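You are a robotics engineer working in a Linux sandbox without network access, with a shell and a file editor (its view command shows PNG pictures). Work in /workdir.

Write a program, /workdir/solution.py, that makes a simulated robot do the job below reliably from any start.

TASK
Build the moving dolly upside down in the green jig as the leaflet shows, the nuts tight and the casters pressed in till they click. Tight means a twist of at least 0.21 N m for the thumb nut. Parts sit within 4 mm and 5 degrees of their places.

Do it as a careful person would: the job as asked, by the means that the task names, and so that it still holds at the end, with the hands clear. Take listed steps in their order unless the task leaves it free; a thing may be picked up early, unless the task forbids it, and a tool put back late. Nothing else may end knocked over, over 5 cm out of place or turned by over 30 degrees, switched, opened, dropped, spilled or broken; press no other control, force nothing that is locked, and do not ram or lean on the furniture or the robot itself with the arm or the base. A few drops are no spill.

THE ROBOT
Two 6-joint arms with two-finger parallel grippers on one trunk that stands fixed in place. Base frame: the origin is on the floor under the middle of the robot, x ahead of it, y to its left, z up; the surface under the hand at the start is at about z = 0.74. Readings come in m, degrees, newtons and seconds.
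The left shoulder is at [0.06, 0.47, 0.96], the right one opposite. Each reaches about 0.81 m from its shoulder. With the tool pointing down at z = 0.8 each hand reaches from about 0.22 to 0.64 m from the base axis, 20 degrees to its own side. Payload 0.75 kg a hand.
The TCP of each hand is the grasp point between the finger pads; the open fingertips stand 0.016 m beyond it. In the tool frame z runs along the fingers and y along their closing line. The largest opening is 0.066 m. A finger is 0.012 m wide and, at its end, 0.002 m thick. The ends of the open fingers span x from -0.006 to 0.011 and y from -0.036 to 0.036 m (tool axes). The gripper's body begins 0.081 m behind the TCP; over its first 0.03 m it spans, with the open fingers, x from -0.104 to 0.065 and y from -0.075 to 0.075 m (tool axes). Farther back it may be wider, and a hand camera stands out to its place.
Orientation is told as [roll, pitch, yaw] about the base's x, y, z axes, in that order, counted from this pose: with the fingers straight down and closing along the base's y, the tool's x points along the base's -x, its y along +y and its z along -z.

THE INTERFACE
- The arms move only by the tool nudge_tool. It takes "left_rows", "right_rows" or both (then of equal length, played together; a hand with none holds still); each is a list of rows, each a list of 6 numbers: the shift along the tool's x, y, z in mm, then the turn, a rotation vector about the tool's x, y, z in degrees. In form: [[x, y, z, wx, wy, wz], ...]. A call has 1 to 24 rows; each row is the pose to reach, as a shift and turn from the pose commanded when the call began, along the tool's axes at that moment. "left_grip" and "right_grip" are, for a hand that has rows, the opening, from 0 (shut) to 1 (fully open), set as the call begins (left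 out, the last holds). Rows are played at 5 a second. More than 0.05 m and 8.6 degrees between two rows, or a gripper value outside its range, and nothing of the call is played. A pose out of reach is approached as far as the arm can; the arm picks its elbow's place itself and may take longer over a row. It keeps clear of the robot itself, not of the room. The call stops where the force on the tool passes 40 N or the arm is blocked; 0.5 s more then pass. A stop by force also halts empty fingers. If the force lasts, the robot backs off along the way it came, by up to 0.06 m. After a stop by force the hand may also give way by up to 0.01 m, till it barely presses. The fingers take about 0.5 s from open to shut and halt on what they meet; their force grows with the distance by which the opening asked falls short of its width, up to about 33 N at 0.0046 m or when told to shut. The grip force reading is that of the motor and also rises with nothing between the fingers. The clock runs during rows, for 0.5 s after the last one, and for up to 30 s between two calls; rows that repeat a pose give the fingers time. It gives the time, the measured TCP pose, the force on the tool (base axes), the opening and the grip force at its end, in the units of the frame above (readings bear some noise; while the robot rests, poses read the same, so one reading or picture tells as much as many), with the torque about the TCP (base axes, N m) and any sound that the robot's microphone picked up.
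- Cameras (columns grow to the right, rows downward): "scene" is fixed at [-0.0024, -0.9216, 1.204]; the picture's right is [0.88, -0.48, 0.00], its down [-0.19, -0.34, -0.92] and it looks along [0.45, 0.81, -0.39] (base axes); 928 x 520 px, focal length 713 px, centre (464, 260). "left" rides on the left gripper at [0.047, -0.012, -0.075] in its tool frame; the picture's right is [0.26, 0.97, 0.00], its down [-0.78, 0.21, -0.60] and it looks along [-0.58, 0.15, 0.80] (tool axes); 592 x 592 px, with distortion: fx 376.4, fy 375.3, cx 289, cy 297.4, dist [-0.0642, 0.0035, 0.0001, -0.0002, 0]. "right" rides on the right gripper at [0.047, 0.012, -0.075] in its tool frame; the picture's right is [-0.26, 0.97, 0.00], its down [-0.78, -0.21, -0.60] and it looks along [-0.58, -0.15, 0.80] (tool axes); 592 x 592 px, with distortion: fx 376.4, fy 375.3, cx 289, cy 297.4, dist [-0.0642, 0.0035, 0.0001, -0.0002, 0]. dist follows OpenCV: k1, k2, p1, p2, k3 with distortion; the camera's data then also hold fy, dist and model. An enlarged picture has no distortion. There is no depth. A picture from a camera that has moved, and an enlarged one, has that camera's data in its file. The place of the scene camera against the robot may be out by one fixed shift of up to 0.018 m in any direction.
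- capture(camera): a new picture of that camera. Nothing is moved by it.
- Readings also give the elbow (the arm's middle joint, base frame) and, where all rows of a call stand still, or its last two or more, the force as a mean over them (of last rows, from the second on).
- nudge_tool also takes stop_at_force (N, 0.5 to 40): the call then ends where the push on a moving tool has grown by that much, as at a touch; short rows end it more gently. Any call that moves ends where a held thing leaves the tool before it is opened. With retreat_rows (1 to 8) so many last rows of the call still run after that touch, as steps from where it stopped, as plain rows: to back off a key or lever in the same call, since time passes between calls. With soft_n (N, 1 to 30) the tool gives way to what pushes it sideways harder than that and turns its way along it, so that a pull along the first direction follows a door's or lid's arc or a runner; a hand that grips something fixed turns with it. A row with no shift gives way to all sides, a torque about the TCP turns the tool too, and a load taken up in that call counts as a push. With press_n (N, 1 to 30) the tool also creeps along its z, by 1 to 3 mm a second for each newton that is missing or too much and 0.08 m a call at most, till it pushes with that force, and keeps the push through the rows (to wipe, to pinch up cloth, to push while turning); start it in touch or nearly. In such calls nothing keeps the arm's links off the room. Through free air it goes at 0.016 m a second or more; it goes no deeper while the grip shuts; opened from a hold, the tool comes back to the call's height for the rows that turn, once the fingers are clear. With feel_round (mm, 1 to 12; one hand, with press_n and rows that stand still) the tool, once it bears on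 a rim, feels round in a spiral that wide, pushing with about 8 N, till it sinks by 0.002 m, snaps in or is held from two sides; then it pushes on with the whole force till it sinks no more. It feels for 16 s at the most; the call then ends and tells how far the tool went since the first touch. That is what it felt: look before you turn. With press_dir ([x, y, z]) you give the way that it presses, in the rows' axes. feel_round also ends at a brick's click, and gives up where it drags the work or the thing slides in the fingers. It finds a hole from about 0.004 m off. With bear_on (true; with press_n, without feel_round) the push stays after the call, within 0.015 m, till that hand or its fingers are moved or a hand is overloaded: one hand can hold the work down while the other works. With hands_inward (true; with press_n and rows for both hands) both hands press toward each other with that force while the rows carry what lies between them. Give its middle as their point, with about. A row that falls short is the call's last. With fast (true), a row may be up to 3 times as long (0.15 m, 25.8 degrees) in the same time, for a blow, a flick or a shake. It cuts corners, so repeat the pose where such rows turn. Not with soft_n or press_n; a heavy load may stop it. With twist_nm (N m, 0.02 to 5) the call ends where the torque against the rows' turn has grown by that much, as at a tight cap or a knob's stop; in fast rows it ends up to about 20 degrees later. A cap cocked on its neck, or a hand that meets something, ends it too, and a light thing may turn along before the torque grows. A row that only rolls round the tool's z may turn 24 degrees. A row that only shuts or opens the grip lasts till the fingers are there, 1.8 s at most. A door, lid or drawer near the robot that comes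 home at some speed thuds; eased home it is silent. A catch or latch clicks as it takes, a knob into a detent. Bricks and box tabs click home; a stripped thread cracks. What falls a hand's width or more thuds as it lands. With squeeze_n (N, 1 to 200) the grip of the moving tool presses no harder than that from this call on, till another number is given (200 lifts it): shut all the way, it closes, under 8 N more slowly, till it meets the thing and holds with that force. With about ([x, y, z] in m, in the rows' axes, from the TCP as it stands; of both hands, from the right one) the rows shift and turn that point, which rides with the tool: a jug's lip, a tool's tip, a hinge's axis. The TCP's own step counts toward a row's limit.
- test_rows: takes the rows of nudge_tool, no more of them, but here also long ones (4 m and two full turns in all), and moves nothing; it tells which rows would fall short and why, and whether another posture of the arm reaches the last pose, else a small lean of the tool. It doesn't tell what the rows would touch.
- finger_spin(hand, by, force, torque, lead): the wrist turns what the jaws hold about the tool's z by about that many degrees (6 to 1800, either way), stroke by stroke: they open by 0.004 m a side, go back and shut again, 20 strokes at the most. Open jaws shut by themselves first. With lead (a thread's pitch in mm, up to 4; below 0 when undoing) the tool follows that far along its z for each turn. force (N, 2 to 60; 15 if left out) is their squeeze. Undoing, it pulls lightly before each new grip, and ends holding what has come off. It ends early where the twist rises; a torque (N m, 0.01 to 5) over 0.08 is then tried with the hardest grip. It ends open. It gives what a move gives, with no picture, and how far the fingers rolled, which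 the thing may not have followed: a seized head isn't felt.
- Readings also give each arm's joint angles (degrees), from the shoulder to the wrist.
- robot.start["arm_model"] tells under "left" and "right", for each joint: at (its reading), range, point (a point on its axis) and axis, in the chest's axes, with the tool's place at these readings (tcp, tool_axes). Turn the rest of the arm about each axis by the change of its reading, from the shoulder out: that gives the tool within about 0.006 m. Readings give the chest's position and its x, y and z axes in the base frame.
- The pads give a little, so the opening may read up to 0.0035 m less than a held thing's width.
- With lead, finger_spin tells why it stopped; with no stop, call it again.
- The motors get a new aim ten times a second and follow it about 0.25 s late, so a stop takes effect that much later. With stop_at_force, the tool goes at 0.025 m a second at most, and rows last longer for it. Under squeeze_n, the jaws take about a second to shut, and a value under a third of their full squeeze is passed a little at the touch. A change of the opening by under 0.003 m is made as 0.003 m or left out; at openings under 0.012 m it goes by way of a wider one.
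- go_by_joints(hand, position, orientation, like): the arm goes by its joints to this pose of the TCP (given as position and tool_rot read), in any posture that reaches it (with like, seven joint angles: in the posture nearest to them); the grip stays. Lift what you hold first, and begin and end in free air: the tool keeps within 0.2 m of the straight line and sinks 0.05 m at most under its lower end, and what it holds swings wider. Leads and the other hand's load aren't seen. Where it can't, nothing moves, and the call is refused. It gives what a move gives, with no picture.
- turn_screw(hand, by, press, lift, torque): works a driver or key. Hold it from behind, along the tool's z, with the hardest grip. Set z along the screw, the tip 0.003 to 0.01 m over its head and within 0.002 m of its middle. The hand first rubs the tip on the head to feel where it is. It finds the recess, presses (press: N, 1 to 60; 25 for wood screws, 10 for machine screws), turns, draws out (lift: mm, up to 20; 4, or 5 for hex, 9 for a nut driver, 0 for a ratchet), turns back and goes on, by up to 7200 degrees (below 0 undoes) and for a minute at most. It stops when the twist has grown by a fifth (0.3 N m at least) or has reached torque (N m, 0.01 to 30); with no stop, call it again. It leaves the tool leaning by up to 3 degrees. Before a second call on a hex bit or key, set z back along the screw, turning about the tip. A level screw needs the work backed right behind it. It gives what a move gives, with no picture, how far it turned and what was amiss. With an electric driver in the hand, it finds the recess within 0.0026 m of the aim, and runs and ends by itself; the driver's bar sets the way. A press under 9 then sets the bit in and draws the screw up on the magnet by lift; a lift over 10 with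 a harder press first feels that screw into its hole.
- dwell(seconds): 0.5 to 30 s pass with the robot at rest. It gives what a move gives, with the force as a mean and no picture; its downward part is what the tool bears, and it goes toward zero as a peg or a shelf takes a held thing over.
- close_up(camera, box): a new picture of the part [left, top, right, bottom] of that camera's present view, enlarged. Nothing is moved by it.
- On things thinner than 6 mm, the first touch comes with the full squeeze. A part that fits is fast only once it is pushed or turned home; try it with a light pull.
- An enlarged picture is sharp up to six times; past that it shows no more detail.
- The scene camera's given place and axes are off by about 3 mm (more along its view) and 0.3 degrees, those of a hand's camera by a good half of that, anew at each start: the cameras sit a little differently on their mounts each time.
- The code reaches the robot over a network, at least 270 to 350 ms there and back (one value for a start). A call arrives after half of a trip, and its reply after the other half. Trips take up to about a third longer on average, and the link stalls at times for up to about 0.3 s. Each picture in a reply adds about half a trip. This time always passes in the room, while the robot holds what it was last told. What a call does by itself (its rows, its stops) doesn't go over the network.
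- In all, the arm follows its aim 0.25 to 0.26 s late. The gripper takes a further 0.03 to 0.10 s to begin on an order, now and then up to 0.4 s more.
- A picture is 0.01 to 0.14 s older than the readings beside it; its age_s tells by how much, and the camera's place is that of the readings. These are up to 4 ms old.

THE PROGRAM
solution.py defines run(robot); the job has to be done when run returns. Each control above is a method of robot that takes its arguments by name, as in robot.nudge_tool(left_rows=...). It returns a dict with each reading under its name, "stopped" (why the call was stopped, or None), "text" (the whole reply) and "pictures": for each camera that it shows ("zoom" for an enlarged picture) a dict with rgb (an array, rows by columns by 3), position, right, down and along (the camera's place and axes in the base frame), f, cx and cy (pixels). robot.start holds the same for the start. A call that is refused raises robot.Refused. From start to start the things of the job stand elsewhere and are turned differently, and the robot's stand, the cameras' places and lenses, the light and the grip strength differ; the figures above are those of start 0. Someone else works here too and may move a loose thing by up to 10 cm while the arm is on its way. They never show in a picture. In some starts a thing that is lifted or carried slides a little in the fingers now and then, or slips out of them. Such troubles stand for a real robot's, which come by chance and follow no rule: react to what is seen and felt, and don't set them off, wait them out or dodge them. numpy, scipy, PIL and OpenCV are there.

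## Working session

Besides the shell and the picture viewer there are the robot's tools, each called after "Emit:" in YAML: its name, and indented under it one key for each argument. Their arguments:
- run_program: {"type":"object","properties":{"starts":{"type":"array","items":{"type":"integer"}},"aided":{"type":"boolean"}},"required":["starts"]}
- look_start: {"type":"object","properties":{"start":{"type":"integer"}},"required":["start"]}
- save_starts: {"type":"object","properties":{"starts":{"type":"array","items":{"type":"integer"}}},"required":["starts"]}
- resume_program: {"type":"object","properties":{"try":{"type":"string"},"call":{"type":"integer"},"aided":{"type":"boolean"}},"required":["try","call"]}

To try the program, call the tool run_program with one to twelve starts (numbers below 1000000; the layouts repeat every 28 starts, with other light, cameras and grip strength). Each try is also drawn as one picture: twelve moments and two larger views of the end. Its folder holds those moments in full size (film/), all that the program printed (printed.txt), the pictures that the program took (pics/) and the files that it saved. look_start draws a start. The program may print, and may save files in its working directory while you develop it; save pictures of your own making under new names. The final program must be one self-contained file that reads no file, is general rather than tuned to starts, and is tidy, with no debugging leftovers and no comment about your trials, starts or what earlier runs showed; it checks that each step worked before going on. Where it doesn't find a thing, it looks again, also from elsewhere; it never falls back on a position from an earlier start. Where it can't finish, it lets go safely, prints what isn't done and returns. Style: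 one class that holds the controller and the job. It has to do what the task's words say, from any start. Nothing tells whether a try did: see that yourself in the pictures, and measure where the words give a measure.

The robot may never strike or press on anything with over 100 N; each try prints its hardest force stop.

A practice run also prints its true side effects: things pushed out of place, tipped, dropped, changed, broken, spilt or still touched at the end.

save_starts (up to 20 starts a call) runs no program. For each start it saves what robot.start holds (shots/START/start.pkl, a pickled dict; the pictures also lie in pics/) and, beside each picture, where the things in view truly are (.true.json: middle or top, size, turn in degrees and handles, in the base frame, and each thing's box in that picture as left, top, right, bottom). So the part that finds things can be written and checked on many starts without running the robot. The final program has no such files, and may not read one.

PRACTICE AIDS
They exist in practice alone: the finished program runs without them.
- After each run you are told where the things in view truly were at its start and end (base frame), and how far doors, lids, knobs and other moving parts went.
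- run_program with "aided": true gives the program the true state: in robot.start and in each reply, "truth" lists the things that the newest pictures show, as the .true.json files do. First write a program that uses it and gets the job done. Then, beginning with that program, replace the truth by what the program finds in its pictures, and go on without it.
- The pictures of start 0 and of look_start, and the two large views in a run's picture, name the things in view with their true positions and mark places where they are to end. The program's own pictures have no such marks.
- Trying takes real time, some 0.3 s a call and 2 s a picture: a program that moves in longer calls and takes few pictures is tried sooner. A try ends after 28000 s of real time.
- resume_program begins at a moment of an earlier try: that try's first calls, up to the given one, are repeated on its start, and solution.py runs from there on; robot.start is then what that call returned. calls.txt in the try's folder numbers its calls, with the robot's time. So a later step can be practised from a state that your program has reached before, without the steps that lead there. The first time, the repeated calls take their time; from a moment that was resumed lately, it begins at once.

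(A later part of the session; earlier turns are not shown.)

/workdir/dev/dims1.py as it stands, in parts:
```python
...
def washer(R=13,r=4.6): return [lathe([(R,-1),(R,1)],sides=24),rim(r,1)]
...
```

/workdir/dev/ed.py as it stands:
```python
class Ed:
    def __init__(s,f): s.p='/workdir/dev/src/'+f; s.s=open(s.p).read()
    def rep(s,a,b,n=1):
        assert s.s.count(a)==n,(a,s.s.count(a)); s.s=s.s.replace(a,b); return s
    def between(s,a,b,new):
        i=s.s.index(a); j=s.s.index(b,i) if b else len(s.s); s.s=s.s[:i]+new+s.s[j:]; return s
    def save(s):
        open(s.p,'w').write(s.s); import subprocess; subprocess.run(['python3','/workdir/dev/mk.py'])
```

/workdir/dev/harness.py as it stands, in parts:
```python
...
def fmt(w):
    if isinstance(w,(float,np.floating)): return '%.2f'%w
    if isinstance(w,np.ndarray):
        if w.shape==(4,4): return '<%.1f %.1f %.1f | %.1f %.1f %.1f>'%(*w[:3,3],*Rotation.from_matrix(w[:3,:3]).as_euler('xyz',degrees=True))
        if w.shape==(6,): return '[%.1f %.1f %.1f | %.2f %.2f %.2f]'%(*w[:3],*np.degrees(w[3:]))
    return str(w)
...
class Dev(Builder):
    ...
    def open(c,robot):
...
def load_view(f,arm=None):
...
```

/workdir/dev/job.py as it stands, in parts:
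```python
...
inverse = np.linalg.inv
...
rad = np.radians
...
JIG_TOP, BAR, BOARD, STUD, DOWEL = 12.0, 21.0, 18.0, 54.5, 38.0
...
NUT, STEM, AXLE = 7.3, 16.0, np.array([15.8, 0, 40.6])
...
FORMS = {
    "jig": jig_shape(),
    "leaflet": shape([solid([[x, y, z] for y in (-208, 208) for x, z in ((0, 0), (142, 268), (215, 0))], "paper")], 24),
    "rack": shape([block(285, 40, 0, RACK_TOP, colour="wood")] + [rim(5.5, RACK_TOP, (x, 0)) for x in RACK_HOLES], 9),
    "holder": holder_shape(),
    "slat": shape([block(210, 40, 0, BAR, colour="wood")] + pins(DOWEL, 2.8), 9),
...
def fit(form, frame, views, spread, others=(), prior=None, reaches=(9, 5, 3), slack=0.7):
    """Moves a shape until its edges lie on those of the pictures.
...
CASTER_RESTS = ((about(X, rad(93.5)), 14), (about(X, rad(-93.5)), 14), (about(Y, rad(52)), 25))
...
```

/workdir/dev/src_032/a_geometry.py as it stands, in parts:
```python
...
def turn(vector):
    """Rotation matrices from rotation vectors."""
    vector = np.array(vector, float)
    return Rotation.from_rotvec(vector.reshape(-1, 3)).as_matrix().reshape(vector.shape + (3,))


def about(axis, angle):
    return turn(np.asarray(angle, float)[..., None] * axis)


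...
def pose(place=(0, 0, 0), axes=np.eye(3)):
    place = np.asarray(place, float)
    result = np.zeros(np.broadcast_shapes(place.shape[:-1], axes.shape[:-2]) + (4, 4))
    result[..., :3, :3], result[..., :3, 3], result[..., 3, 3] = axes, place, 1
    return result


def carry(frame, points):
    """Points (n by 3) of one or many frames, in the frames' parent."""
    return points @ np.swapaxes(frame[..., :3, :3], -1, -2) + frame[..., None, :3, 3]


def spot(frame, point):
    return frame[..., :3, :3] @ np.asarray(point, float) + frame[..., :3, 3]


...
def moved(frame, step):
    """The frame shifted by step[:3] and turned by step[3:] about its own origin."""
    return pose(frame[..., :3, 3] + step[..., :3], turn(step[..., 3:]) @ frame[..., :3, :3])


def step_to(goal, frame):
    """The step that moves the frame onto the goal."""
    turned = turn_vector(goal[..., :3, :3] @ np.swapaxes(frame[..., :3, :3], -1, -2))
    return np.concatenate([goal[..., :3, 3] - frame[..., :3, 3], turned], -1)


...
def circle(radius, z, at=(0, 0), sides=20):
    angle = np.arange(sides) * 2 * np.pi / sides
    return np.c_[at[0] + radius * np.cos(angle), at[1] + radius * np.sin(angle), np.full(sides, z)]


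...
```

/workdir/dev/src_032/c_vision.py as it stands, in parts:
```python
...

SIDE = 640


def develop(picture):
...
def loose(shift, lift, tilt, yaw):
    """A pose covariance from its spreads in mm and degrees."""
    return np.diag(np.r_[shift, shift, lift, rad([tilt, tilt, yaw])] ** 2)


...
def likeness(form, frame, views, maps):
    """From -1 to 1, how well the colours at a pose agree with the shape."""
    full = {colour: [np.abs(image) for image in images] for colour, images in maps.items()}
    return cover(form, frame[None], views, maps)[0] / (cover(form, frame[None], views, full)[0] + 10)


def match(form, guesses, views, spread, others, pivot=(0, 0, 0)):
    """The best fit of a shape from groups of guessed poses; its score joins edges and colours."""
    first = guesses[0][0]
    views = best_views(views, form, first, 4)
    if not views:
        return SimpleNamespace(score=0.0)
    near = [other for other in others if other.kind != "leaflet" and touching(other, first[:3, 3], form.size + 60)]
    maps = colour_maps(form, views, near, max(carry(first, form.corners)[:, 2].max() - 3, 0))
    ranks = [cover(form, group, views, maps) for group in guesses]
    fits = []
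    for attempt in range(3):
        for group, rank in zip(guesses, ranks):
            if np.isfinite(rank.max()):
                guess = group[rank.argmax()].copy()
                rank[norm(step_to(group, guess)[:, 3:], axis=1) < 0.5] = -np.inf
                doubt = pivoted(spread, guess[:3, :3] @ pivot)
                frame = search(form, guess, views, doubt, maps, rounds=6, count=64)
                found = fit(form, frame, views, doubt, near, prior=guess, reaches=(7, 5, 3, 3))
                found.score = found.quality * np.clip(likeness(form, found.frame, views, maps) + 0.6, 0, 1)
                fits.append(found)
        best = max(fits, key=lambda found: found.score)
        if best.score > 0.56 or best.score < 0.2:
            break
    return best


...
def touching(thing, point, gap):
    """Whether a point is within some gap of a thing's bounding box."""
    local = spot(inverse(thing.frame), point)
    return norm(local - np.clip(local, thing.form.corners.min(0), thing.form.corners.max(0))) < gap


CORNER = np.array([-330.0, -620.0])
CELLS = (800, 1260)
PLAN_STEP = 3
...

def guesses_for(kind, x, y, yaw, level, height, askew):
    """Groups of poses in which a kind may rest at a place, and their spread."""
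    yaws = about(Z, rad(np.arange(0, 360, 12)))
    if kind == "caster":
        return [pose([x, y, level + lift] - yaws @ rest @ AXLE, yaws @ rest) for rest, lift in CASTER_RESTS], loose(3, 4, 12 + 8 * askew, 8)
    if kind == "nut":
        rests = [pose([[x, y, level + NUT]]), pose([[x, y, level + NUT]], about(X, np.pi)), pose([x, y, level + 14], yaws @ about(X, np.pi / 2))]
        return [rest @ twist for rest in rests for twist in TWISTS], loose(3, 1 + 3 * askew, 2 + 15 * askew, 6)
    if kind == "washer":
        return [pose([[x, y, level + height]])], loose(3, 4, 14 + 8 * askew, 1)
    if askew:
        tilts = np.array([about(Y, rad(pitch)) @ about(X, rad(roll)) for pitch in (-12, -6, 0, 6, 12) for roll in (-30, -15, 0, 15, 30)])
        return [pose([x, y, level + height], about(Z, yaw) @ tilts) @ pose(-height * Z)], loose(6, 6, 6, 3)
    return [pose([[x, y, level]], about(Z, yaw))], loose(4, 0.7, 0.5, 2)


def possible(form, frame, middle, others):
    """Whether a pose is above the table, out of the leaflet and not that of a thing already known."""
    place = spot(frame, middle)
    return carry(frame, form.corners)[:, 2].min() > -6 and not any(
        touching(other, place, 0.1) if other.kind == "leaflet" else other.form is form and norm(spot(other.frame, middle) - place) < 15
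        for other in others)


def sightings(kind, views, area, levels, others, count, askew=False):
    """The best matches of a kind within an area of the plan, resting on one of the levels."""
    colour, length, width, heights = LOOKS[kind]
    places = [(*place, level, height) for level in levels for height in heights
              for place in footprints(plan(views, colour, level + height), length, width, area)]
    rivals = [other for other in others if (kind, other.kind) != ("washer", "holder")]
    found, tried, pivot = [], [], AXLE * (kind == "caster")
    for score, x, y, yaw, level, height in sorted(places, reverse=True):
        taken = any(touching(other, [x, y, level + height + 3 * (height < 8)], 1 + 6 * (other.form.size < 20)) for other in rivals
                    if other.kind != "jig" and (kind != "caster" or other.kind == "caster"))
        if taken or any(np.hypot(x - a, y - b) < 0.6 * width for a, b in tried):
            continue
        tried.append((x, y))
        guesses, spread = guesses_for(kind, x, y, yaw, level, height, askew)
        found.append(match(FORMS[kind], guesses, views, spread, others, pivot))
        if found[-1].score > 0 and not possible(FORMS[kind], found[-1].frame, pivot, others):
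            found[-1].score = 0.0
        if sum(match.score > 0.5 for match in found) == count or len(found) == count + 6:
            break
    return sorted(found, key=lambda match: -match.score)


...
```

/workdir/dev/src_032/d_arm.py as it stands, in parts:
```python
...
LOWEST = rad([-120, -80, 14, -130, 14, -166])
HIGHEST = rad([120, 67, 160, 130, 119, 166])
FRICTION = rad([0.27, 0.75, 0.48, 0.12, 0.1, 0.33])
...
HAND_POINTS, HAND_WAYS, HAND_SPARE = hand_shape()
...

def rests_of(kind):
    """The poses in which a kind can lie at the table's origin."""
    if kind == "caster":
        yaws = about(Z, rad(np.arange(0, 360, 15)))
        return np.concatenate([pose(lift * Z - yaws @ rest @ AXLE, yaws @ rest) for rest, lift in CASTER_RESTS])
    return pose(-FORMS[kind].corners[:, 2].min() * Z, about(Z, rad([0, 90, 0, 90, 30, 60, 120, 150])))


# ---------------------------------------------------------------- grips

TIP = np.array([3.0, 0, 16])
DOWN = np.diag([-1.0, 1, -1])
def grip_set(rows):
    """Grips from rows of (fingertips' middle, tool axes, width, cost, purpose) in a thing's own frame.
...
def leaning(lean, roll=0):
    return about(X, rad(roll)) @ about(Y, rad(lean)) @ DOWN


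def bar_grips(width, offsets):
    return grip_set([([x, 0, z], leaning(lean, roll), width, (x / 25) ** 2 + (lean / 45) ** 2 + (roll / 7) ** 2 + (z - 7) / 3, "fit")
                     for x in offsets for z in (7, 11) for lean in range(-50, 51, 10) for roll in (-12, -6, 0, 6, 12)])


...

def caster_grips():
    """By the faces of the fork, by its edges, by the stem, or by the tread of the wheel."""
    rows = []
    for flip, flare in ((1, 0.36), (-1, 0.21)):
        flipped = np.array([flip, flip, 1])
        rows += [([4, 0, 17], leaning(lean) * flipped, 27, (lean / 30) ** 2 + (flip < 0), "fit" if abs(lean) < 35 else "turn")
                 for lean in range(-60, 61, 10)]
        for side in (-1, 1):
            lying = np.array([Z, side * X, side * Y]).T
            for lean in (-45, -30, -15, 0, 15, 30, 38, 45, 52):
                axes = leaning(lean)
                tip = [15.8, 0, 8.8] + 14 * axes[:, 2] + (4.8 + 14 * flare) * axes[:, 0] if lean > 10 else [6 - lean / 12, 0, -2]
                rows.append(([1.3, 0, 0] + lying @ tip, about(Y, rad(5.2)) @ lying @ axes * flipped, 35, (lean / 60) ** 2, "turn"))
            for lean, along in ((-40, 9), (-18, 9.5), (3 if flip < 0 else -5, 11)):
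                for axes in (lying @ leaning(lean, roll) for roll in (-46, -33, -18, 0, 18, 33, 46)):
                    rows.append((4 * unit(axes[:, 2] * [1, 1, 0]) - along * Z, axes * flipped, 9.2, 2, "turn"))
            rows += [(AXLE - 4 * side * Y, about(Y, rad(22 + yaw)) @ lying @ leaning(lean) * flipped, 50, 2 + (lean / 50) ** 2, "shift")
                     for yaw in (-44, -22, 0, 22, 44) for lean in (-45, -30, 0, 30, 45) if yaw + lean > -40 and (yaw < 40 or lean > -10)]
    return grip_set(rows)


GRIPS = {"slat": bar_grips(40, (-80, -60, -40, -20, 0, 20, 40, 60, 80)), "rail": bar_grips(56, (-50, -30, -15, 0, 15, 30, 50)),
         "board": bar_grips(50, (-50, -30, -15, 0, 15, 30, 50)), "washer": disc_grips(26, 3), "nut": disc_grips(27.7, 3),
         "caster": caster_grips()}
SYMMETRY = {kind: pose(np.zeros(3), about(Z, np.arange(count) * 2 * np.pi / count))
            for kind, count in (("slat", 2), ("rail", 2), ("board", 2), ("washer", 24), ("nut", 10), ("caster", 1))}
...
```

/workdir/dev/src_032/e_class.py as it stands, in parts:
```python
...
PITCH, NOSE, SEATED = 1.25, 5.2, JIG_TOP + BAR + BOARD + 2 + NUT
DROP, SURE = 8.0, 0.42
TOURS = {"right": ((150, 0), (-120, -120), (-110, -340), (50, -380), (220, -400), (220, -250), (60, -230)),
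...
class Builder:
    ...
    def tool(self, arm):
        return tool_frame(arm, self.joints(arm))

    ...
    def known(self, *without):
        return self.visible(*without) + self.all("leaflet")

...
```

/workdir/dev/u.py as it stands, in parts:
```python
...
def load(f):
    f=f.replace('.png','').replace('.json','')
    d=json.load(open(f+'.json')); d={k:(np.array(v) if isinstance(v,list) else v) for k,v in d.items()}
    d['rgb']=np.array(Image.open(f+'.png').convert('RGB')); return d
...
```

```bash
cd /workdir/dev; cat det2.py; cat > /tmp/e1.py <<'EOF'
from ed import Ed
e=Ed('c_vision.py')
e.rep('''SIDE = 640
''','''SIDE = 640
SURE = 0.42
''')
e.rep('''                found.score = found.quality * np.clip(likeness(form, found.frame, views, maps) + 0.6, 0, 1)
''','''                found.score = found.quality * np.clip(likeness(form, found.frame, views, maps) + 0.6, 0, 1)
                found.score *= plausible(form, found.frame, others)
''')
e.rep('''        if best.score > 0.56 or best.score < 0.2:
''','''        if best.score > 0.56 or best.score < 0.2:
''')
e.rep('''CORNER = np.array([-330.0, -620.0])
''','''def depth_in(thing, points):
    """How deep each point lies in a thing; below zero outside it."""
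    local = carry(inverse(thing.frame), points)
    return np.max([-(local @ body.planes[:, :3].T + body.planes[:, 3]).max(1) for body in thing.form.bodies], 0)


# Where other parts have rings that could pass for a washer.
RINGS = {"washer": [(0, 0, 0)], "nut": [(0, 0, 0)], "board": [(-SOCKET_Y, 0, BOARD), (SOCKET_Y, 0, BOARD)]}


def plausible(form, frame, others):
    """From 0 to 1, whether a shape can be at a pose: borne by something, inside nothing, and not already known."""
    middle, lowest = form.points.mean(0), carry(frame, form.corners)[:, 2].min()
    place, borne = spot(frame, middle), lowest < 4
    core = carry(frame, form.points - min(5, form.size / 13) * form.normals)
    for other in others:
        if touching(other, place, form.size + 20):
            twin = other.form is form and norm(spot(other.frame, middle) - place) < 15
            ring = form is FORMS["washer"] and any(norm(spot(other.frame, at) - place) < 20 for at in RINGS.get(other.kind, ()))
            if twin or ring or other.score > SURE and (depth_in(other, core) > 1.5).mean() > 0.25:
                return 0.0
            borne = borne or depth_in(other, carry(frame, np.r_[form.points, form.hull])).max() > -4
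    return (lowest > -6) * (1.0 if borne else 0.7)


CORNER = np.array([-330.0, -620.0])
''')
e.rep('''        return [pose([[x, y, level + height]])], loose(3, 4, 14 + 8 * askew, 1)
''','''        return [pose([x, y, level + height], slants((25, 55) if askew else (25,)))], loose(3, 4, 12, 1)
''')
e.rep('''def guesses_for(''','''def slants(angles):
    """The level orientation, and those tilted by some angles all round."""
    return turn(np.vstack([np.zeros(3)] + [circle(rad(angle), 0, sides=8) for angle in angles]))


def guesses_for(''')
e.between('def possible(','def sightings(','')
e.rep('''        if found[-1].score > 0 and not possible(FORMS[kind], found[-1].frame, pivot, others):
            found[-1].score = 0.0
''','')
e.save()
Ed('e_class.py').rep('DROP, SURE = 8.0, 0.42','DROP = 8.0').save()
EOF
PYTHONPATH=. python3 /tmp/e1.py; grep -h -B3 -A6 "left the tool" ../runs/032_start*/log.txt | cut -c1-170 | head -60
```

```text
import sys; sys.path.insert(0,'/workdir/dev')
from harness import *
NAMES={'board':'long board','rail':'carpeted rail','slat':'middle slat','nut':'thumb nut'}
MID={'board':[0,0,9],'rail':[0,0,27],'slat':[0,0,19],'caster':[3.5,0,16]}
for run in sys.argv[1:]:
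    n=int(run.split('start')[1]); V=run_views(run)[:(99 if run[:3]=="011" else 28)]
    if n==0: V=V[:15]+V[27:]
    t0=time.process_time(); T=truth(n)
    things=[SimpleNamespace(kind='jig',form=JIG,frame=np.eye(4))]
    f=find_leaflet(V); things.append(SimpleNamespace(kind='leaflet',form=FORMS['leaflet'],frame=f.frame)); print(run,'leaflet',fmt(f.frame),fmt(f.quality))
    for v in V: v.backdrop=silhouette(v,[carry(f.frame,FORMS["leaflet"].corners)],0)
    area=table_top(V); area=cv2.dilate(np.uint8(area),np.ones((7,7),np.uint8))>0; area&=relief(things[1:])[::3,::3,0]<=0
    for kind,count in (('board',2),('rack',1),('rail',2),('slat',1),('holder',1),('caster',4),('nut',4),('washer',4)):
        F=sightings(kind,V,area,(0,),things,count); out=[]
        for k,f in enumerate(F):
            if f.score<=0: continue
            p=spot(f.frame,MID.get(kind,[0,0,0])); d=min([norm(p-t.p) for t in T if t.name==NAMES.get(kind,kind)]+[99])
            out.append('%s%.2f:%s'%('| '*(k==count),f.score,'%.0f'%d if d<20 else '@%d,%d'%tuple(p[:2])))
            if k<count: things.append(SimpleNamespace(kind=kind,form=FORMS[kind],frame=f.frame))
        print(' ',kind,*out[:count+1],end='\n' if kind in('holder','washer') else ';')
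    print('  cpu %.1f'%(time.process_time()-t0)); pickle.dump([(t.kind,t.frame) for t in things],open(f'runs/{run}/things.pkl','wb'))
 874 1914.0 c105 over [-0.5 0.3 8.4 | -1.93 4.62 0.17]
 875 1916.7 c105 follow [-0.3 0.8 1.5 | -0.11 -0.38 -0.10]
 876 1918.3 c105 follow [-1.1 -0.3 -0.5 | -0.14 0.32 0.08]
 877 1921.3 c105   >> nudge_tool stopped in row 6 (right hand): the held thing left the tool; the commanded pose is now the measured one
 878 1922.4 c105   >> go_by_joints heard: thud
 878 1922.4 c105 TROUBLE the right arm was stopped: stopped in row 6 (right hand): the held thing left the tool; the commanded pose is now the measured one
 886 1939.8 c105 refit caster 0.07 862 <-78.3 -143.7 65.1 | -1.8 -3.5 -104.3> [-0.8 -3.1 -0.3 | -3.64 2.27 0.71]
 886 1939.8 c106 near caster 0.07 <-78.3 -143.7 65.1 | -1.8 -3.5 -104.3>
 886 1939.8 c106 locate caster 0.07 <-78.3 -143.7 65.1 | -1.8 -3.5 -104.3>
 886 1939.8 c106 locate caster 0.07 <-78.3 -143.7 65.1 | -1.8 -3.5 -104.3>
 893 1958.4 c107 refit caster 0.07 862 <-78.3 -143.7 65.1 | -1.8 -3.5 -104.3> [-0.8 -3.1 -0.3 | -3.64 2.27 0.71]
 893 1958.4 c107 near caster 0.07 <-78.3 -143.7 65.1 | -1.8 -3.5 -104.3>
--
 490 1131.8 c72 refit nut 0.70 248 <-78.7 99.5 62.6 | 0.1 0.1 -20.5> [-0.4 -0.9 0.4 | 0.09 0.09 3.42]
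 490 1131.8 c72 offset 0.57 404 [0.0 0.3 1.5 | 0.03 -0.01 0.28]
 490 1131.8 c72 NUT [-78.77  99.2   61.08] in tool <-2.0 1.7 13.9 | 179.6 -0.1 56.5>
 491 1136.0 c72   >> nudge_tool stopped in row 8 (right hand): the held thing left the tool; the commanded pose is now the measured one
 492 1137.0 c72 TROUBLE the right arm was stopped: stopped in row 8 (right hand): the held thing left the tool; the commanded pose is now the measured one
 500 1152.8 c72 near nut 0.76 <-78.2 101.0 61.8 | 0.1 -0.4 -21.2>
 500 1152.8 c73 sweep right <-0.0 0.0 12.5 | 180.0 0.0 180.0> [-144. -460.]
 503 1163.2 c73 refit nut 0.72 240 <-78.4 100.8 62.1 | 0.2 0.1 -20.9> [-0.2 -0.2 0.3 | 0.24 0.01 0.30]
 503 1163.2 c73 offset 0.56 414 [0.6 1.6 1.3 | 0.11 -0.01 0.24]
 503 1163.2 c73 NUT [-78.94  99.22  60.77] in tool <-0.3 -1.0 39.4 | -179.6 -0.3 57.0>
 504 1165.6 c73 follow [-1.5 0.3 0.2 | -0.22 -0.01 0.01]
 505 1167.2 c73 follow [0.0 1.0 0.8 | 0.45 -0.25 0.13]
 506 1170.9 c73   >> nudge_tool stopped in row 9 (right hand): the held thing left the tool; the commanded pose is now the measured one
 507 1172.0 c73 TROUBLE the right arm was stopped: stopped in row 9 (right hand): the held thing left the tool; the commanded pose is now the measured one
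 515 1188.8 c74 near nut 0.71 <-77.6 101.1 62.2 | 0.3 -1.4 -21.4>
 515 1188.8 c74 sweep right <-0.0 0.0 12.5 | 180.0 0.0 180.0> [-144. -460.]
 518 1199.1 c74 refit nut 0.73 237 <-77.8 100.9 62.4 | 0.2 0.1 -21.2> [-0.1 -0.2 0.2 | 0.25 0.03 0.19]
 518 1199.1 c74 offset 0.56 415 [1.1 1.7 1.5 | 0.10 -0.02 0.17]
 518 1199.1 c74 NUT [-78.89  99.24  60.9 ] in tool <-1.0 -0.7 40.7 | -179.7 -0.2 57.1>
 519 1201.5 c75 follow [-1.7 0.7 0.5 | -0.15 0.05 0.12]
 520 1203.2 c75 follow [-0.0 0.1 0.5 | 0.05 -0.09 0.07]
 521 1207.6 c75   >> nudge_tool stopped in row 8 (right hand): the held thing left the tool; the commanded pose is now the measured one
 522 1208.8 c75 TROUBLE the right arm was stopped: stopped in row 8 (right hand): the held thing left the tool; the commanded pose is now the measured one
 530 1225.2 c75 near nut 0.72 <-78.3 101.2 61.6 | 0.2 -0.1 -22.6>
 530 1225.2 c76 sweep right <-0.0 0.0 12.5 | 180.0 0.0 180.0> [-144. -460.]
 533 1235.3 c76 refit nut 0.70 240 <-78.3 101.0 62.3 | 0.2 0.2 -23.5> [-0.1 -0.2 0.7 | 0.21 0.09 -0.83]
 533 1235.3 c76 offset 0.56 411 [0.6 1.8 1.5 | 0.10 -0.02 0.33]
 533 1235.3 c76 NUT [-78.93  99.22  60.82] in tool <-0.1 -0.1 39.7 | -179.6 -0.3 59.4>
 534 1237.7 c76 follow [-0.3 0.3 0.4 | -0.09 -0.02 0.11]
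 535 1239.4 c76 follow [-0.1 0.9 1.3 | 0.24 -0.31 -0.15]
 536 1243.2 c76   >> nudge_tool stopped in row 9 (right hand): the held thing left the tool; the commanded pose is now the measured one
 537 1244.2 c76 TROUBLE the right arm was stopped: stopped in row 9 (right hand): the held thing left the tool; the commanded pose is now the measured one
 545 1261.3 c77 near nut 0.73 <-77.8 101.3 62.1 | 0.1 0.7 -23.4>
 545 1261.3 c77 sweep right <-0.0 0.0 12.5 | 180.0 0.0 180.0> [-144. -460.]
 548 1271.8 c77 refit nut 0.70 236 <-78.4 100.7 62.3 | 0.1 0.2 -24.7> [-0.6 -0.6 0.2 | 0.16 0.16 -1.23]
 548 1271.8 c77 offset 0.58 409 [0.6 1.5 1.5 | 0.04 -0.04 0.32]
 548 1271.8 c77 NUT [-78.93  99.22  60.73] in tool <-1.8 -0.9 41.1 | 180.0 -0.4 60.3>
 549 1274.2 c78 follow [-1.1 -0.0 0.0 | -0.17 -0.08 0.09]
```

```bash
cd /workdir; sed -i "s/form=JIG,frame=np.eye(4))/form=JIG,frame=np.eye(4),score=1)/; s/form=FORMS\['leaflet'\],frame=f.frame)/form=FORMS['leaflet'],frame=f.frame,score=1)/; s/if k<count: things.append(SimpleNamespace(kind=kind,form=FORMS\[kind\],frame=f.frame))/if k<count and f.score>.25: things.append(SimpleNamespace(kind=kind,form=FORMS[kind],frame=f.frame,score=f.score))/" dev/det2.py; (python3 dev/det2.py 032_start{0,1,2,3,5} > /tmp/a.txt &  python3 dev/det2.py 032_start{6,7,8,10,11} > /tmp/b.txt; wait); cat /tmp/a.txt /tmp/b.txt | grep -v leaflet
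```

```text
  board 0.67:2 0.36:@184,73 | 0.36:@-96,-229;  rack 0.64:@4,-320;  rail 0.72:1 0.63:1 | 0.40:@-46,214;  slat 0.70:2;  holder 0.55:@4,-415
  caster 0.71:1 0.68:1 0.66:@125,-181 0.56:2;  nut 0.73:1 0.73:1 0.72:0 0.72:1;  washer 0.79:1 0.78:1 0.77:1 0.75:1
  cpu 10.4
  board 0.81:1 0.74:1;  rack 0.73:@4,-319;  rail 0.68:1 0.66:1;  slat 0.68:1;  holder 0.52:@4,-414
  caster 0.68:1 0.67:1 0.64:@284,-293 0.61:2;  nut 0.72:1 0.72:1 0.71:1 0.69:1;  washer 0.76:2 0.75:2 0.65:2 0.64:1 | 0.15:@-202,276
  cpu 11.5
  board 0.77:1 0.73:2;  rack 0.70:@4,-319;  rail 0.72:1 0.68:1;  slat 0.72:2;  holder 0.53:@4,-414
  caster 0.69:2 0.67:1 0.64:@225,-337 0.35:13 | 0.28:@445,-266;  nut 0.73:1 0.71:1 0.71:1 0.70:1;  washer 0.79:1 0.79:1 0.78:1 0.76:2
  cpu 17.1
  board 0.74:1 0.73:2;  rack 0.74:@4,-320;  rail 0.69:1 0.53:2;  slat 0.67:1;  holder 0.55:@3,-415
  caster 0.73:@-182,-156 0.69:1 0.64:2 0.64:0;  nut 0.74:1 0.74:1 0.73:1 0.50:0 | 0.24:@-210,-272;  washer 0.79:1 0.78:1 0.77:2 0.77:1
  cpu 14.0
  board 0.79:0 0.76:1;  rack 0.76:@4,-319;  rail 0.72:1 0.58:1;  slat 0.69:1;  holder 0.59:@4,-414
  caster 0.73:3 0.66:@329,-260 0.64:1 0.62:1;  nut 0.75:2 0.74:2 0.73:2 0.73:2;  washer 0.79:2 0.79:1 0.78:1 0.77:2
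  cpu 10.9
  board 0.75:1 0.72:2;  rack 0.70:@5,-320;  rail 0.69:1 0.57:2;  slat 0.69:1;  holder 0.50:@3,-416 | 0.15:@-165,-416
  caster 0.71:1 0.67:@187,-325 0.64:1 0.28:5 | 0.22:@246,-132;  nut 0.74:1 0.73:1 0.72:1 0.72:0;  washer 0.78:1 0.77:1 0.77:1 0.76:1
  cpu 16.6
  board 0.76:1 0.63:1;  rack 0.74:@4,-321;  rail 0.64:1 0.56:1;  slat 0.69:1;  holder 0.44:@5,-417 | 0.11:@450,-120
  caster 0.61:1 0.60:@214,-407 0.56:2 0.53:2;  nut 0.63:1 0.63:1 0.63:1 0.62:2;  washer 0.78:1 0.76:1 0.76:1 0.23:@-82,553 | 0.17:@137,583
  cpu 13.0
  board 0.79:1 0.74:2;  rack 0.72:@4,-320;  rail 0.65:1 0.61:1;  slat 0.68:1;  holder 0.52:@4,-415
  caster 0.65:@247,-315 0.63:1 0.60:1 0.58:1;  nut 0.68:0 0.66:1 0.66:0 0.65:1;  washer 0.77:1 0.76:1 0.75:1 0.72:1
  cpu 11.5
  board 0.78:1 0.77:1;  rack 0.74:@4,-319;  rail 0.74:1 0.59:2;  slat 0.69:1;  holder 0.43:@4,-414 | 0.18:@-195,-255
  caster 0.72:@103,-383 0.69:2 0.68:0 0.68:2;  nut 0.75:1 0.73:1 0.73:1 0.71:1;  washer 0.80:2 0.78:1 0.20:@-200,-249 0.18:@-202,-116 | 0.15:@80,547
  cpu 13.5
  board 0.78:1 0.67:1;  rack 0.73:@4,-320;  rail 0.72:1 0.55:0;  slat 0.66:1;  holder 0.38:@10,-415 | 0.23:@-164,-415
  caster 0.70:@-161,-121 0.52:4 0.51:4 0.32:6 | 0.23:@255,133;  nut 0.76:1 0.74:1 0.74:1 0.69:1;  washer 0.77:1 0.77:1 0.76:1 0.76:1
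  cpu 20.1
```

```bash
cd /workdir/dev; cat > /tmp/e2.py <<'EOF'
from ed import Ed
e=Ed('d_arm.py')
e.rep('HIGHEST = rad([120, 67, 160','HIGHEST = rad([120, 68.5, 160')
e.between('def rests_of(','# ---------------------------------------------------------------- grips','''def rests_of(kind):
    """The poses in which a kind can lie at the table's origin."""
    yaws = about(Z, rad(np.arange(0, 360, 15)))
    if kind == "caster":
        return np.concatenate([pose(lift * Z - yaws @ rest @ AXLE, yaws @ rest) for rest, lift in CASTER_RESTS])
    if kind == "nut":
        return np.r_[pose(NUT * Z, yaws), pose(13.85 * Z, yaws @ about(X, np.pi / 2))]
    return pose(-FORMS[kind].corners[:, 2].min() * Z, about(Z, rad([0, 90, 0, 90, 30, 60, 120, 150])))


''')
e.between('def bar_grips(','def caster_grips','''def bar_grips(widths, top, offsets):
    """Across a bar, which has these widths at the three heights of the fingertips."""
    return grip_set([([x, 0, z], leaning(lean, roll), width, (x / 25) ** 2 + (lean / 45) ** 2 + (roll / 7) ** 2 + (z - 7) ** 2 / 12, "fit")
                     for x in offsets for z, width in zip((7, 11, 14), widths) for lean in range(-50, 51, 10)
                     for roll in (-12, -6, 0, 6, 12) if z + width / 2 * np.sin(rad(abs(roll))) < top - 4])


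def rim_tip(lean, depth):
    """Where the fingertips are when they reach some depth past the middle of a disc."""
    return [-2 * np.cos(rad(lean)), 0, 0] + leaning(lean)[:, 2] * depth


def washer_grips():
    """By the rim: past it on a peg, or with the very tips where it lies flat."""
    rows = [(rim_tip(lean, 3), leaning(lean), 26, (lean / 25) ** 2, "fit") for lean in range(-50, 51, 5)]
    for lean in range(-30, 31, 10):
        along = leaning(lean)[:, 0]
        rows.append((4.8 * np.sign(along[2]) * along, leaning(lean), 26, 6 + (lean / 12) ** 2, "fit"))
    return grip_set(rows)


def nut_grips():
    """By the rim, from above or, to turn it over, from below."""
    rows = [(about(Z, rad(yaw)) @ rim_tip(lean, depth), about(Z, rad(yaw)) @ leaning(lean, roll), 27.7,
             (lean / 25) ** 2 + (roll / 7) ** 2 + (yaw / 9) ** 2 + (3 - depth) / 2, "fit")
            for lean in (-55, -48, -40, -30, -20, -10, 0, 10, 20, 30, 40, 48, 55)
            for depth in (3, 0) for yaw in (0, -12, 12) for roll in (0, -12, 12)]
    flipped = np.array([1, -1, -1])
    return grip_set(rows + [(rim_tip(lean, 0) * flipped, leaning(lean) * flipped[:, None], 27.7, 1, "turn")
                            for lean in (-70, -60, -50, -40, -30, 0, 30, 40, 50, 60, 70)])


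''')
e.rep('''(lean / 30) ** 2 + (flip < 0), "fit" if abs(lean) < 35 else "turn")
                 for lean in range(-60, 61, 10)]''','''((abs(lean) - 12) / 24) ** 2 + (flip < 0), "fit" if abs(lean) < 35 else "turn")
                 for lean in range(-60, 61, 10)]''')
e.between('GRIPS = {','SYMMETRY = {','''GRIPS = {"slat": bar_grips((40, 40, 40), BAR, (-80, -60, -40, -20, 0, 20, 40, 60, 80)),
         "rail": bar_grips((56, 56, 52), BAR, (-50, -30, -15, 0, 15, 30, 50)),
         "board": bar_grips((50, 50), BOARD, (-50, -30, -15, 0, 15, 30, 50)),
         "washer": washer_grips(), "nut": nut_grips(), "caster": caster_grips()}
''')
e.save()
EOF
PYTHONPATH=. python3 /tmp/e2.py; python3 -c "
from harness import *
for k,g in GRIPS.items(): print(k,len(g.costs))
g=GRIPS['washer']
for p in g.poses[-7:]: print(fmt(p), carry(p,HAND_POINTS+33*HAND_WAYS)[:,2].min().round(2), spot(p,TIP))
print(FORMS['nut'].bodies[0].corners[:10])
print(carry(rests_of('nut')[30],FORMS['nut'].corners)[:,2].min())
"
```

```text
slat 1287
rail 1001
board 616
washer 28
nut 245
caster 214
<-1.2 0.0 17.8 | 180.0 30.0 180.0> 0.0 [4.16 0.   2.4 ]
<1.9 0.0 17.7 | 180.0 20.0 180.0> 0.0 [4.51 0.   1.64]
<4.9 0.0 17.1 | 180.0 10.0 180.0> 0.0 [4.73 0.   0.83]
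<3.0 0.0 16.0 | 180.0 0.0 180.0> 0.0 [0. 0. 0.]
<1.0 0.0 16.1 | 180.0 -10.0 180.0> 0.0 [-4.73  0.    0.83]
<3.8 0.0 15.7 | 180.0 -20.0 180.0> 0.0 [-4.51  0.    1.64]
<6.4 0.0 14.8 | 180.0 -30.0 180.0> 0.0 [-4.16  0.    2.4 ]
[[ 14.56   0.    -3.6 ]
 [ 11.78   8.56  -3.6 ]
 [  4.5   13.85  -3.6 ]
 [ -4.5   13.85  -3.6 ]
 [-11.78   8.56  -3.6 ]
 [-14.56   0.    -3.6 ]
 [-11.78  -8.56  -3.6 ]
 [ -4.5  -13.85  -3.6 ]
 [  4.5  -13.85  -3.6 ]
 [ 11.78  -8.56  -3.6 ]]
0.0026171227425617616
```

```bash
cd /workdir/dev; cat > hold1.py <<'EOF'
import sys,re,glob; sys.path.insert(0,'/workdir/dev')
from harness import *
def P(s):
    v=[float(x) for x in s.replace('|','').split()]; return pose(v[:3],Rotation.from_euler('xyz',v[3:],degrees=True).as_matrix())
Q={}
for d in sys.argv[1:]:
    for l in open(f'/workdir/runs/{d}/log.txt'):
        m=re.match(r' *(\d+) +\S+ c\d+ held (\w+) (\S+) (\S+) (\d+) <(.*)> \[(.*)\]',l)
        if not m: continue
        n,kind,q=int(m[1]),m[2],float(m[4]); Q.setdefault(kind,[]).append(q)
        if q>0.6: continue
        v=load_view(f'/workdir/runs/{d}/v{n:04d}.pkl'); D=pickle.load(open(f'/workdir/runs/{d}/v{n:04d}.pkl','rb')); tool=v.frame@D['fingers']
        st=np.array([float(x) for x in m[7].replace('|','').split()]); st[3:]=rad(st[3:]); F=moved(P(m[6]),-st); inside=inverse(tool)@F
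        form=FORMS[kind]; ang=rad([-6,6]) if form.size>100 else rad([-60,-45,-30,-15,15,30,45,60])
        piv=TIP-4*Z
        slips=np.r_[pose(piv,about(Y,ang))@pose(-piv),pose([[7,0,0],[-7,0,0],[0,0,6],[0,0,-6]])]
        R=[fit(form,tool@s@inside,[v],loose(2,2,3,3),reaches=(14,9,5,3),slack=0) for s in slips]
        b=max(R,key=lambda r:r.quality)
        if b.quality>q+.04: print(d,n,kind,m[3],q,m[5],'->',fmt(b.quality),b.count,R.index(b),fmt(step_to(inverse(tool)@b.frame,inverse(tool)@P(m[6]))))
for k,q in Q.items(): print(k,len(q),np.percentile(q,[0,2,10,50,90]))
EOF
(python3 hold1.py 032_start{0,1,2,3,5} > /tmp/a.txt &  python3 hold1.py 032_start{6,7,8,10,11} > /tmp/b.txt; wait); cat /tmp/a.txt /tmp/b.txt
```

```text
Traceback (most recent call last):
  File "/workdir/dev/hold1.py", line 19, in <module>
    if b.quality>q+.04: print(d,n,kind,m[3],q,m[5],'->',fmt(b.quality),b.count,R.index(b),fmt(step_to(inverse(tool)@b.frame,inverse(tool)@P(m[6]))))
                                                                               ~~~~~~~^^^
ValueError: The truth value of an array with more than one element is ambiguous. Use a.any() or a.all()
Traceback (most recent call last):
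  File "/workdir/dev/hold1.py", line 19, in <module>
    if b.quality>q+.04: print(d,n,kind,m[3],q,m[5],'->',fmt(b.quality),b.count,R.index(b),fmt(step_to(inverse(tool)@b.frame,inverse(tool)@P(m[6]))))
                                                                               ~~~~~~~^^^
ValueError: The truth value of an array with more than one element is ambiguous. Use a.any() or a.all()
```

```bash
cd /workdir/dev; sed -i 's/R.index(b)/int(np.argmax([r.quality for r in R]))/' hold1.py; (python3 hold1.py 032_start{0,1,2,3,5} > /tmp/a.txt &  python3 hold1.py 032_start{6,7,8,10,11} > /tmp/b.txt; wait); cat /tmp/a.txt /tmp/b.txt
```

```text
032_start0 437 nut 26.00 0.54 176 -> 0.66 166 11 [-0.8 -0.2 1.3 | -3.65 8.27 -1.32]
032_start0 439 nut 26.00 0.54 151 -> 0.67 170 4 [-1.0 -0.3 1.6 | -3.77 9.92 -1.10]
032_start0 851 caster 26.20 0.5 414 -> 0.55 417 10 [1.7 0.2 -0.4 | -0.18 2.83 0.16]
032_start0 881 caster 26.20 0.5 420 -> 0.54 423 4 [2.4 0.2 -0.6 | -0.23 3.92 0.11]
032_start0 889 caster 26.20 0.51 420 -> 0.56 420 4 [2.3 0.1 -0.5 | -0.15 3.92 0.10]
032_start1 92 slat 39.40 0.46 278 -> 0.59 233 3 [-5.2 0.6 2.4 | -2.61 0.91 1.78]
032_start1 119 board 49.90 0.34 380 -> 0.41 372 0 [-1.8 0.3 -2.2 | -0.11 -7.85 -1.19]
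032_start1 137 board 50.20 0.4 398 -> 0.74 382 0 [-4.0 -2.0 3.6 | 7.30 -6.75 -0.01]
032_start2 746 caster 48.00 0.11 340 -> 0.16 341 8 [13.1 1.7 -0.7 | 0.21 15.79 -0.91]
032_start2 862 caster 26.10 0.48 418 -> 0.53 419 4 [2.6 0.2 -0.7 | -0.26 4.39 0.05]
032_start2 870 caster 26.10 0.47 414 -> 0.51 406 4 [2.5 0.3 -0.8 | -0.39 4.32 -0.20]
032_start3 782 caster 26.20 0.52 441 -> 0.57 439 4 [2.2 0.1 -0.7 | -0.06 3.60 0.12]
032_start3 790 caster 26.20 0.53 438 -> 0.57 440 4 [2.4 0.1 -0.8 | -0.14 3.60 0.09]
032_start3 798 caster 26.20 0.53 441 -> 0.57 440 4 [2.3 0.1 -0.7 | -0.13 3.56 0.08]
032_start3 802 caster 26.20 0.51 441 -> 0.56 440 4 [2.1 0.1 -0.6 | -0.11 3.54 0.10]
032_start3 810 caster 26.20 0.52 438 -> 0.57 437 4 [2.3 0.1 -0.7 | -0.12 3.68 0.21]
032_start3 814 caster 26.20 0.53 441 -> 0.58 437 4 [2.0 0.1 -0.7 | -0.14 3.22 0.08]
032_start3 826 caster 26.20 0.53 440 -> 0.58 436 4 [2.3 0.1 -0.8 | -0.12 3.53 0.01]
032_start5 549 nut 26.20 0.56 177 -> 0.66 169 11 [-0.0 0.0 -0.0 | 0.44 0.78 -3.84]
032_start5 676 caster 26.20 0.43 472 -> 0.47 460 11 [0.1 0.1 -0.1 | -0.34 0.30 -0.56]
032_start5 732 caster 26.20 0.47 419 -> 0.52 404 4 [2.6 -0.2 -0.7 | 0.38 4.00 -0.06]
032_start5 822 caster 26.20 0.52 449 -> 0.57 450 4 [2.6 0.1 -1.0 | -0.16 4.15 -0.16]
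032_start5 842 caster 26.20 0.52 444 -> 0.57 451 4 [2.5 -0.0 -1.0 | 0.06 4.00 -0.10]
caster 216 [0.11 0.43 0.49 0.54 0.65]
rail 76 [0.59 0.6  0.64 0.71 0.78]
slat 37 [0.46 0.55 0.66 0.79 0.8 ]
board 58 [0.34 0.44 0.7  0.74 0.78]
washer 74 [0.54 0.56 0.6  0.66 0.75]
nut 55 [0.54 0.54 0.67 0.74 0.79]
032_start6 472 washer 23.20 0.36 173 -> 0.44 155 11 [-0.2 2.3 -4.4 | 3.13 1.18 -2.32]
032_start6 476 washer 23.20 0.33 174 -> 0.43 170 7 [2.6 2.2 -1.6 | -0.57 55.66 1.75]
032_start8 184 rail 55.40 0.56 395 -> 0.62 382 4 [3.3 0.1 0.7 | -0.30 0.10 0.00]
032_start8 815 caster 26.30 0.45 411 -> 0.49 435 4 [2.5 0.3 -0.2 | -0.52 7.52 -0.11]
032_start8 857 caster 26.30 0.47 410 -> 0.52 431 4 [2.3 0.3 -0.7 | -0.33 3.47 0.09]
032_start8 909 caster 26.30 0.5 417 -> 0.54 414 4 [2.4 0.3 -0.6 | -0.30 3.75 0.16]
032_start8 961 caster 26.30 0.49 423 -> 0.53 416 4 [2.3 0.2 -0.7 | -0.24 3.62 0.06]
032_start8 1082 caster 26.30 0.49 414 -> 0.53 407 4 [2.3 0.4 -0.6 | -0.38 3.72 0.14]
032_start8 1195 caster 26.30 0.49 408 -> 0.53 428 4 [2.4 0.3 -0.7 | -0.38 4.05 0.03]
032_start10 94 slat 40.30 0.41 188 -> 0.71 185 4 [-6.3 1.4 7.3 | -1.92 -3.10 -0.60]
032_start10 97 slat 39.50 0.44 189 -> 0.70 182 4 [-9.1 1.1 12.0 | 0.22 -8.71 0.90]
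032_start11 122 rail 55.60 0.55 393 -> 0.60 393 5 [-2.8 -0.4 -1.5 | 1.34 -0.11 0.45]
caster 165 [0.43 0.44 0.49 0.5  0.54]
rail 69 [0.55 0.56 0.59 0.67 0.76]
slat 68 [0.41 0.48 0.74 0.78 0.79]
board 61 [0.63 0.66 0.71 0.74 0.76]
washer 54 [0.33 0.37 0.55 0.67 0.77]
nut 14 [0.66 0.67 0.69 0.75 0.79]
```

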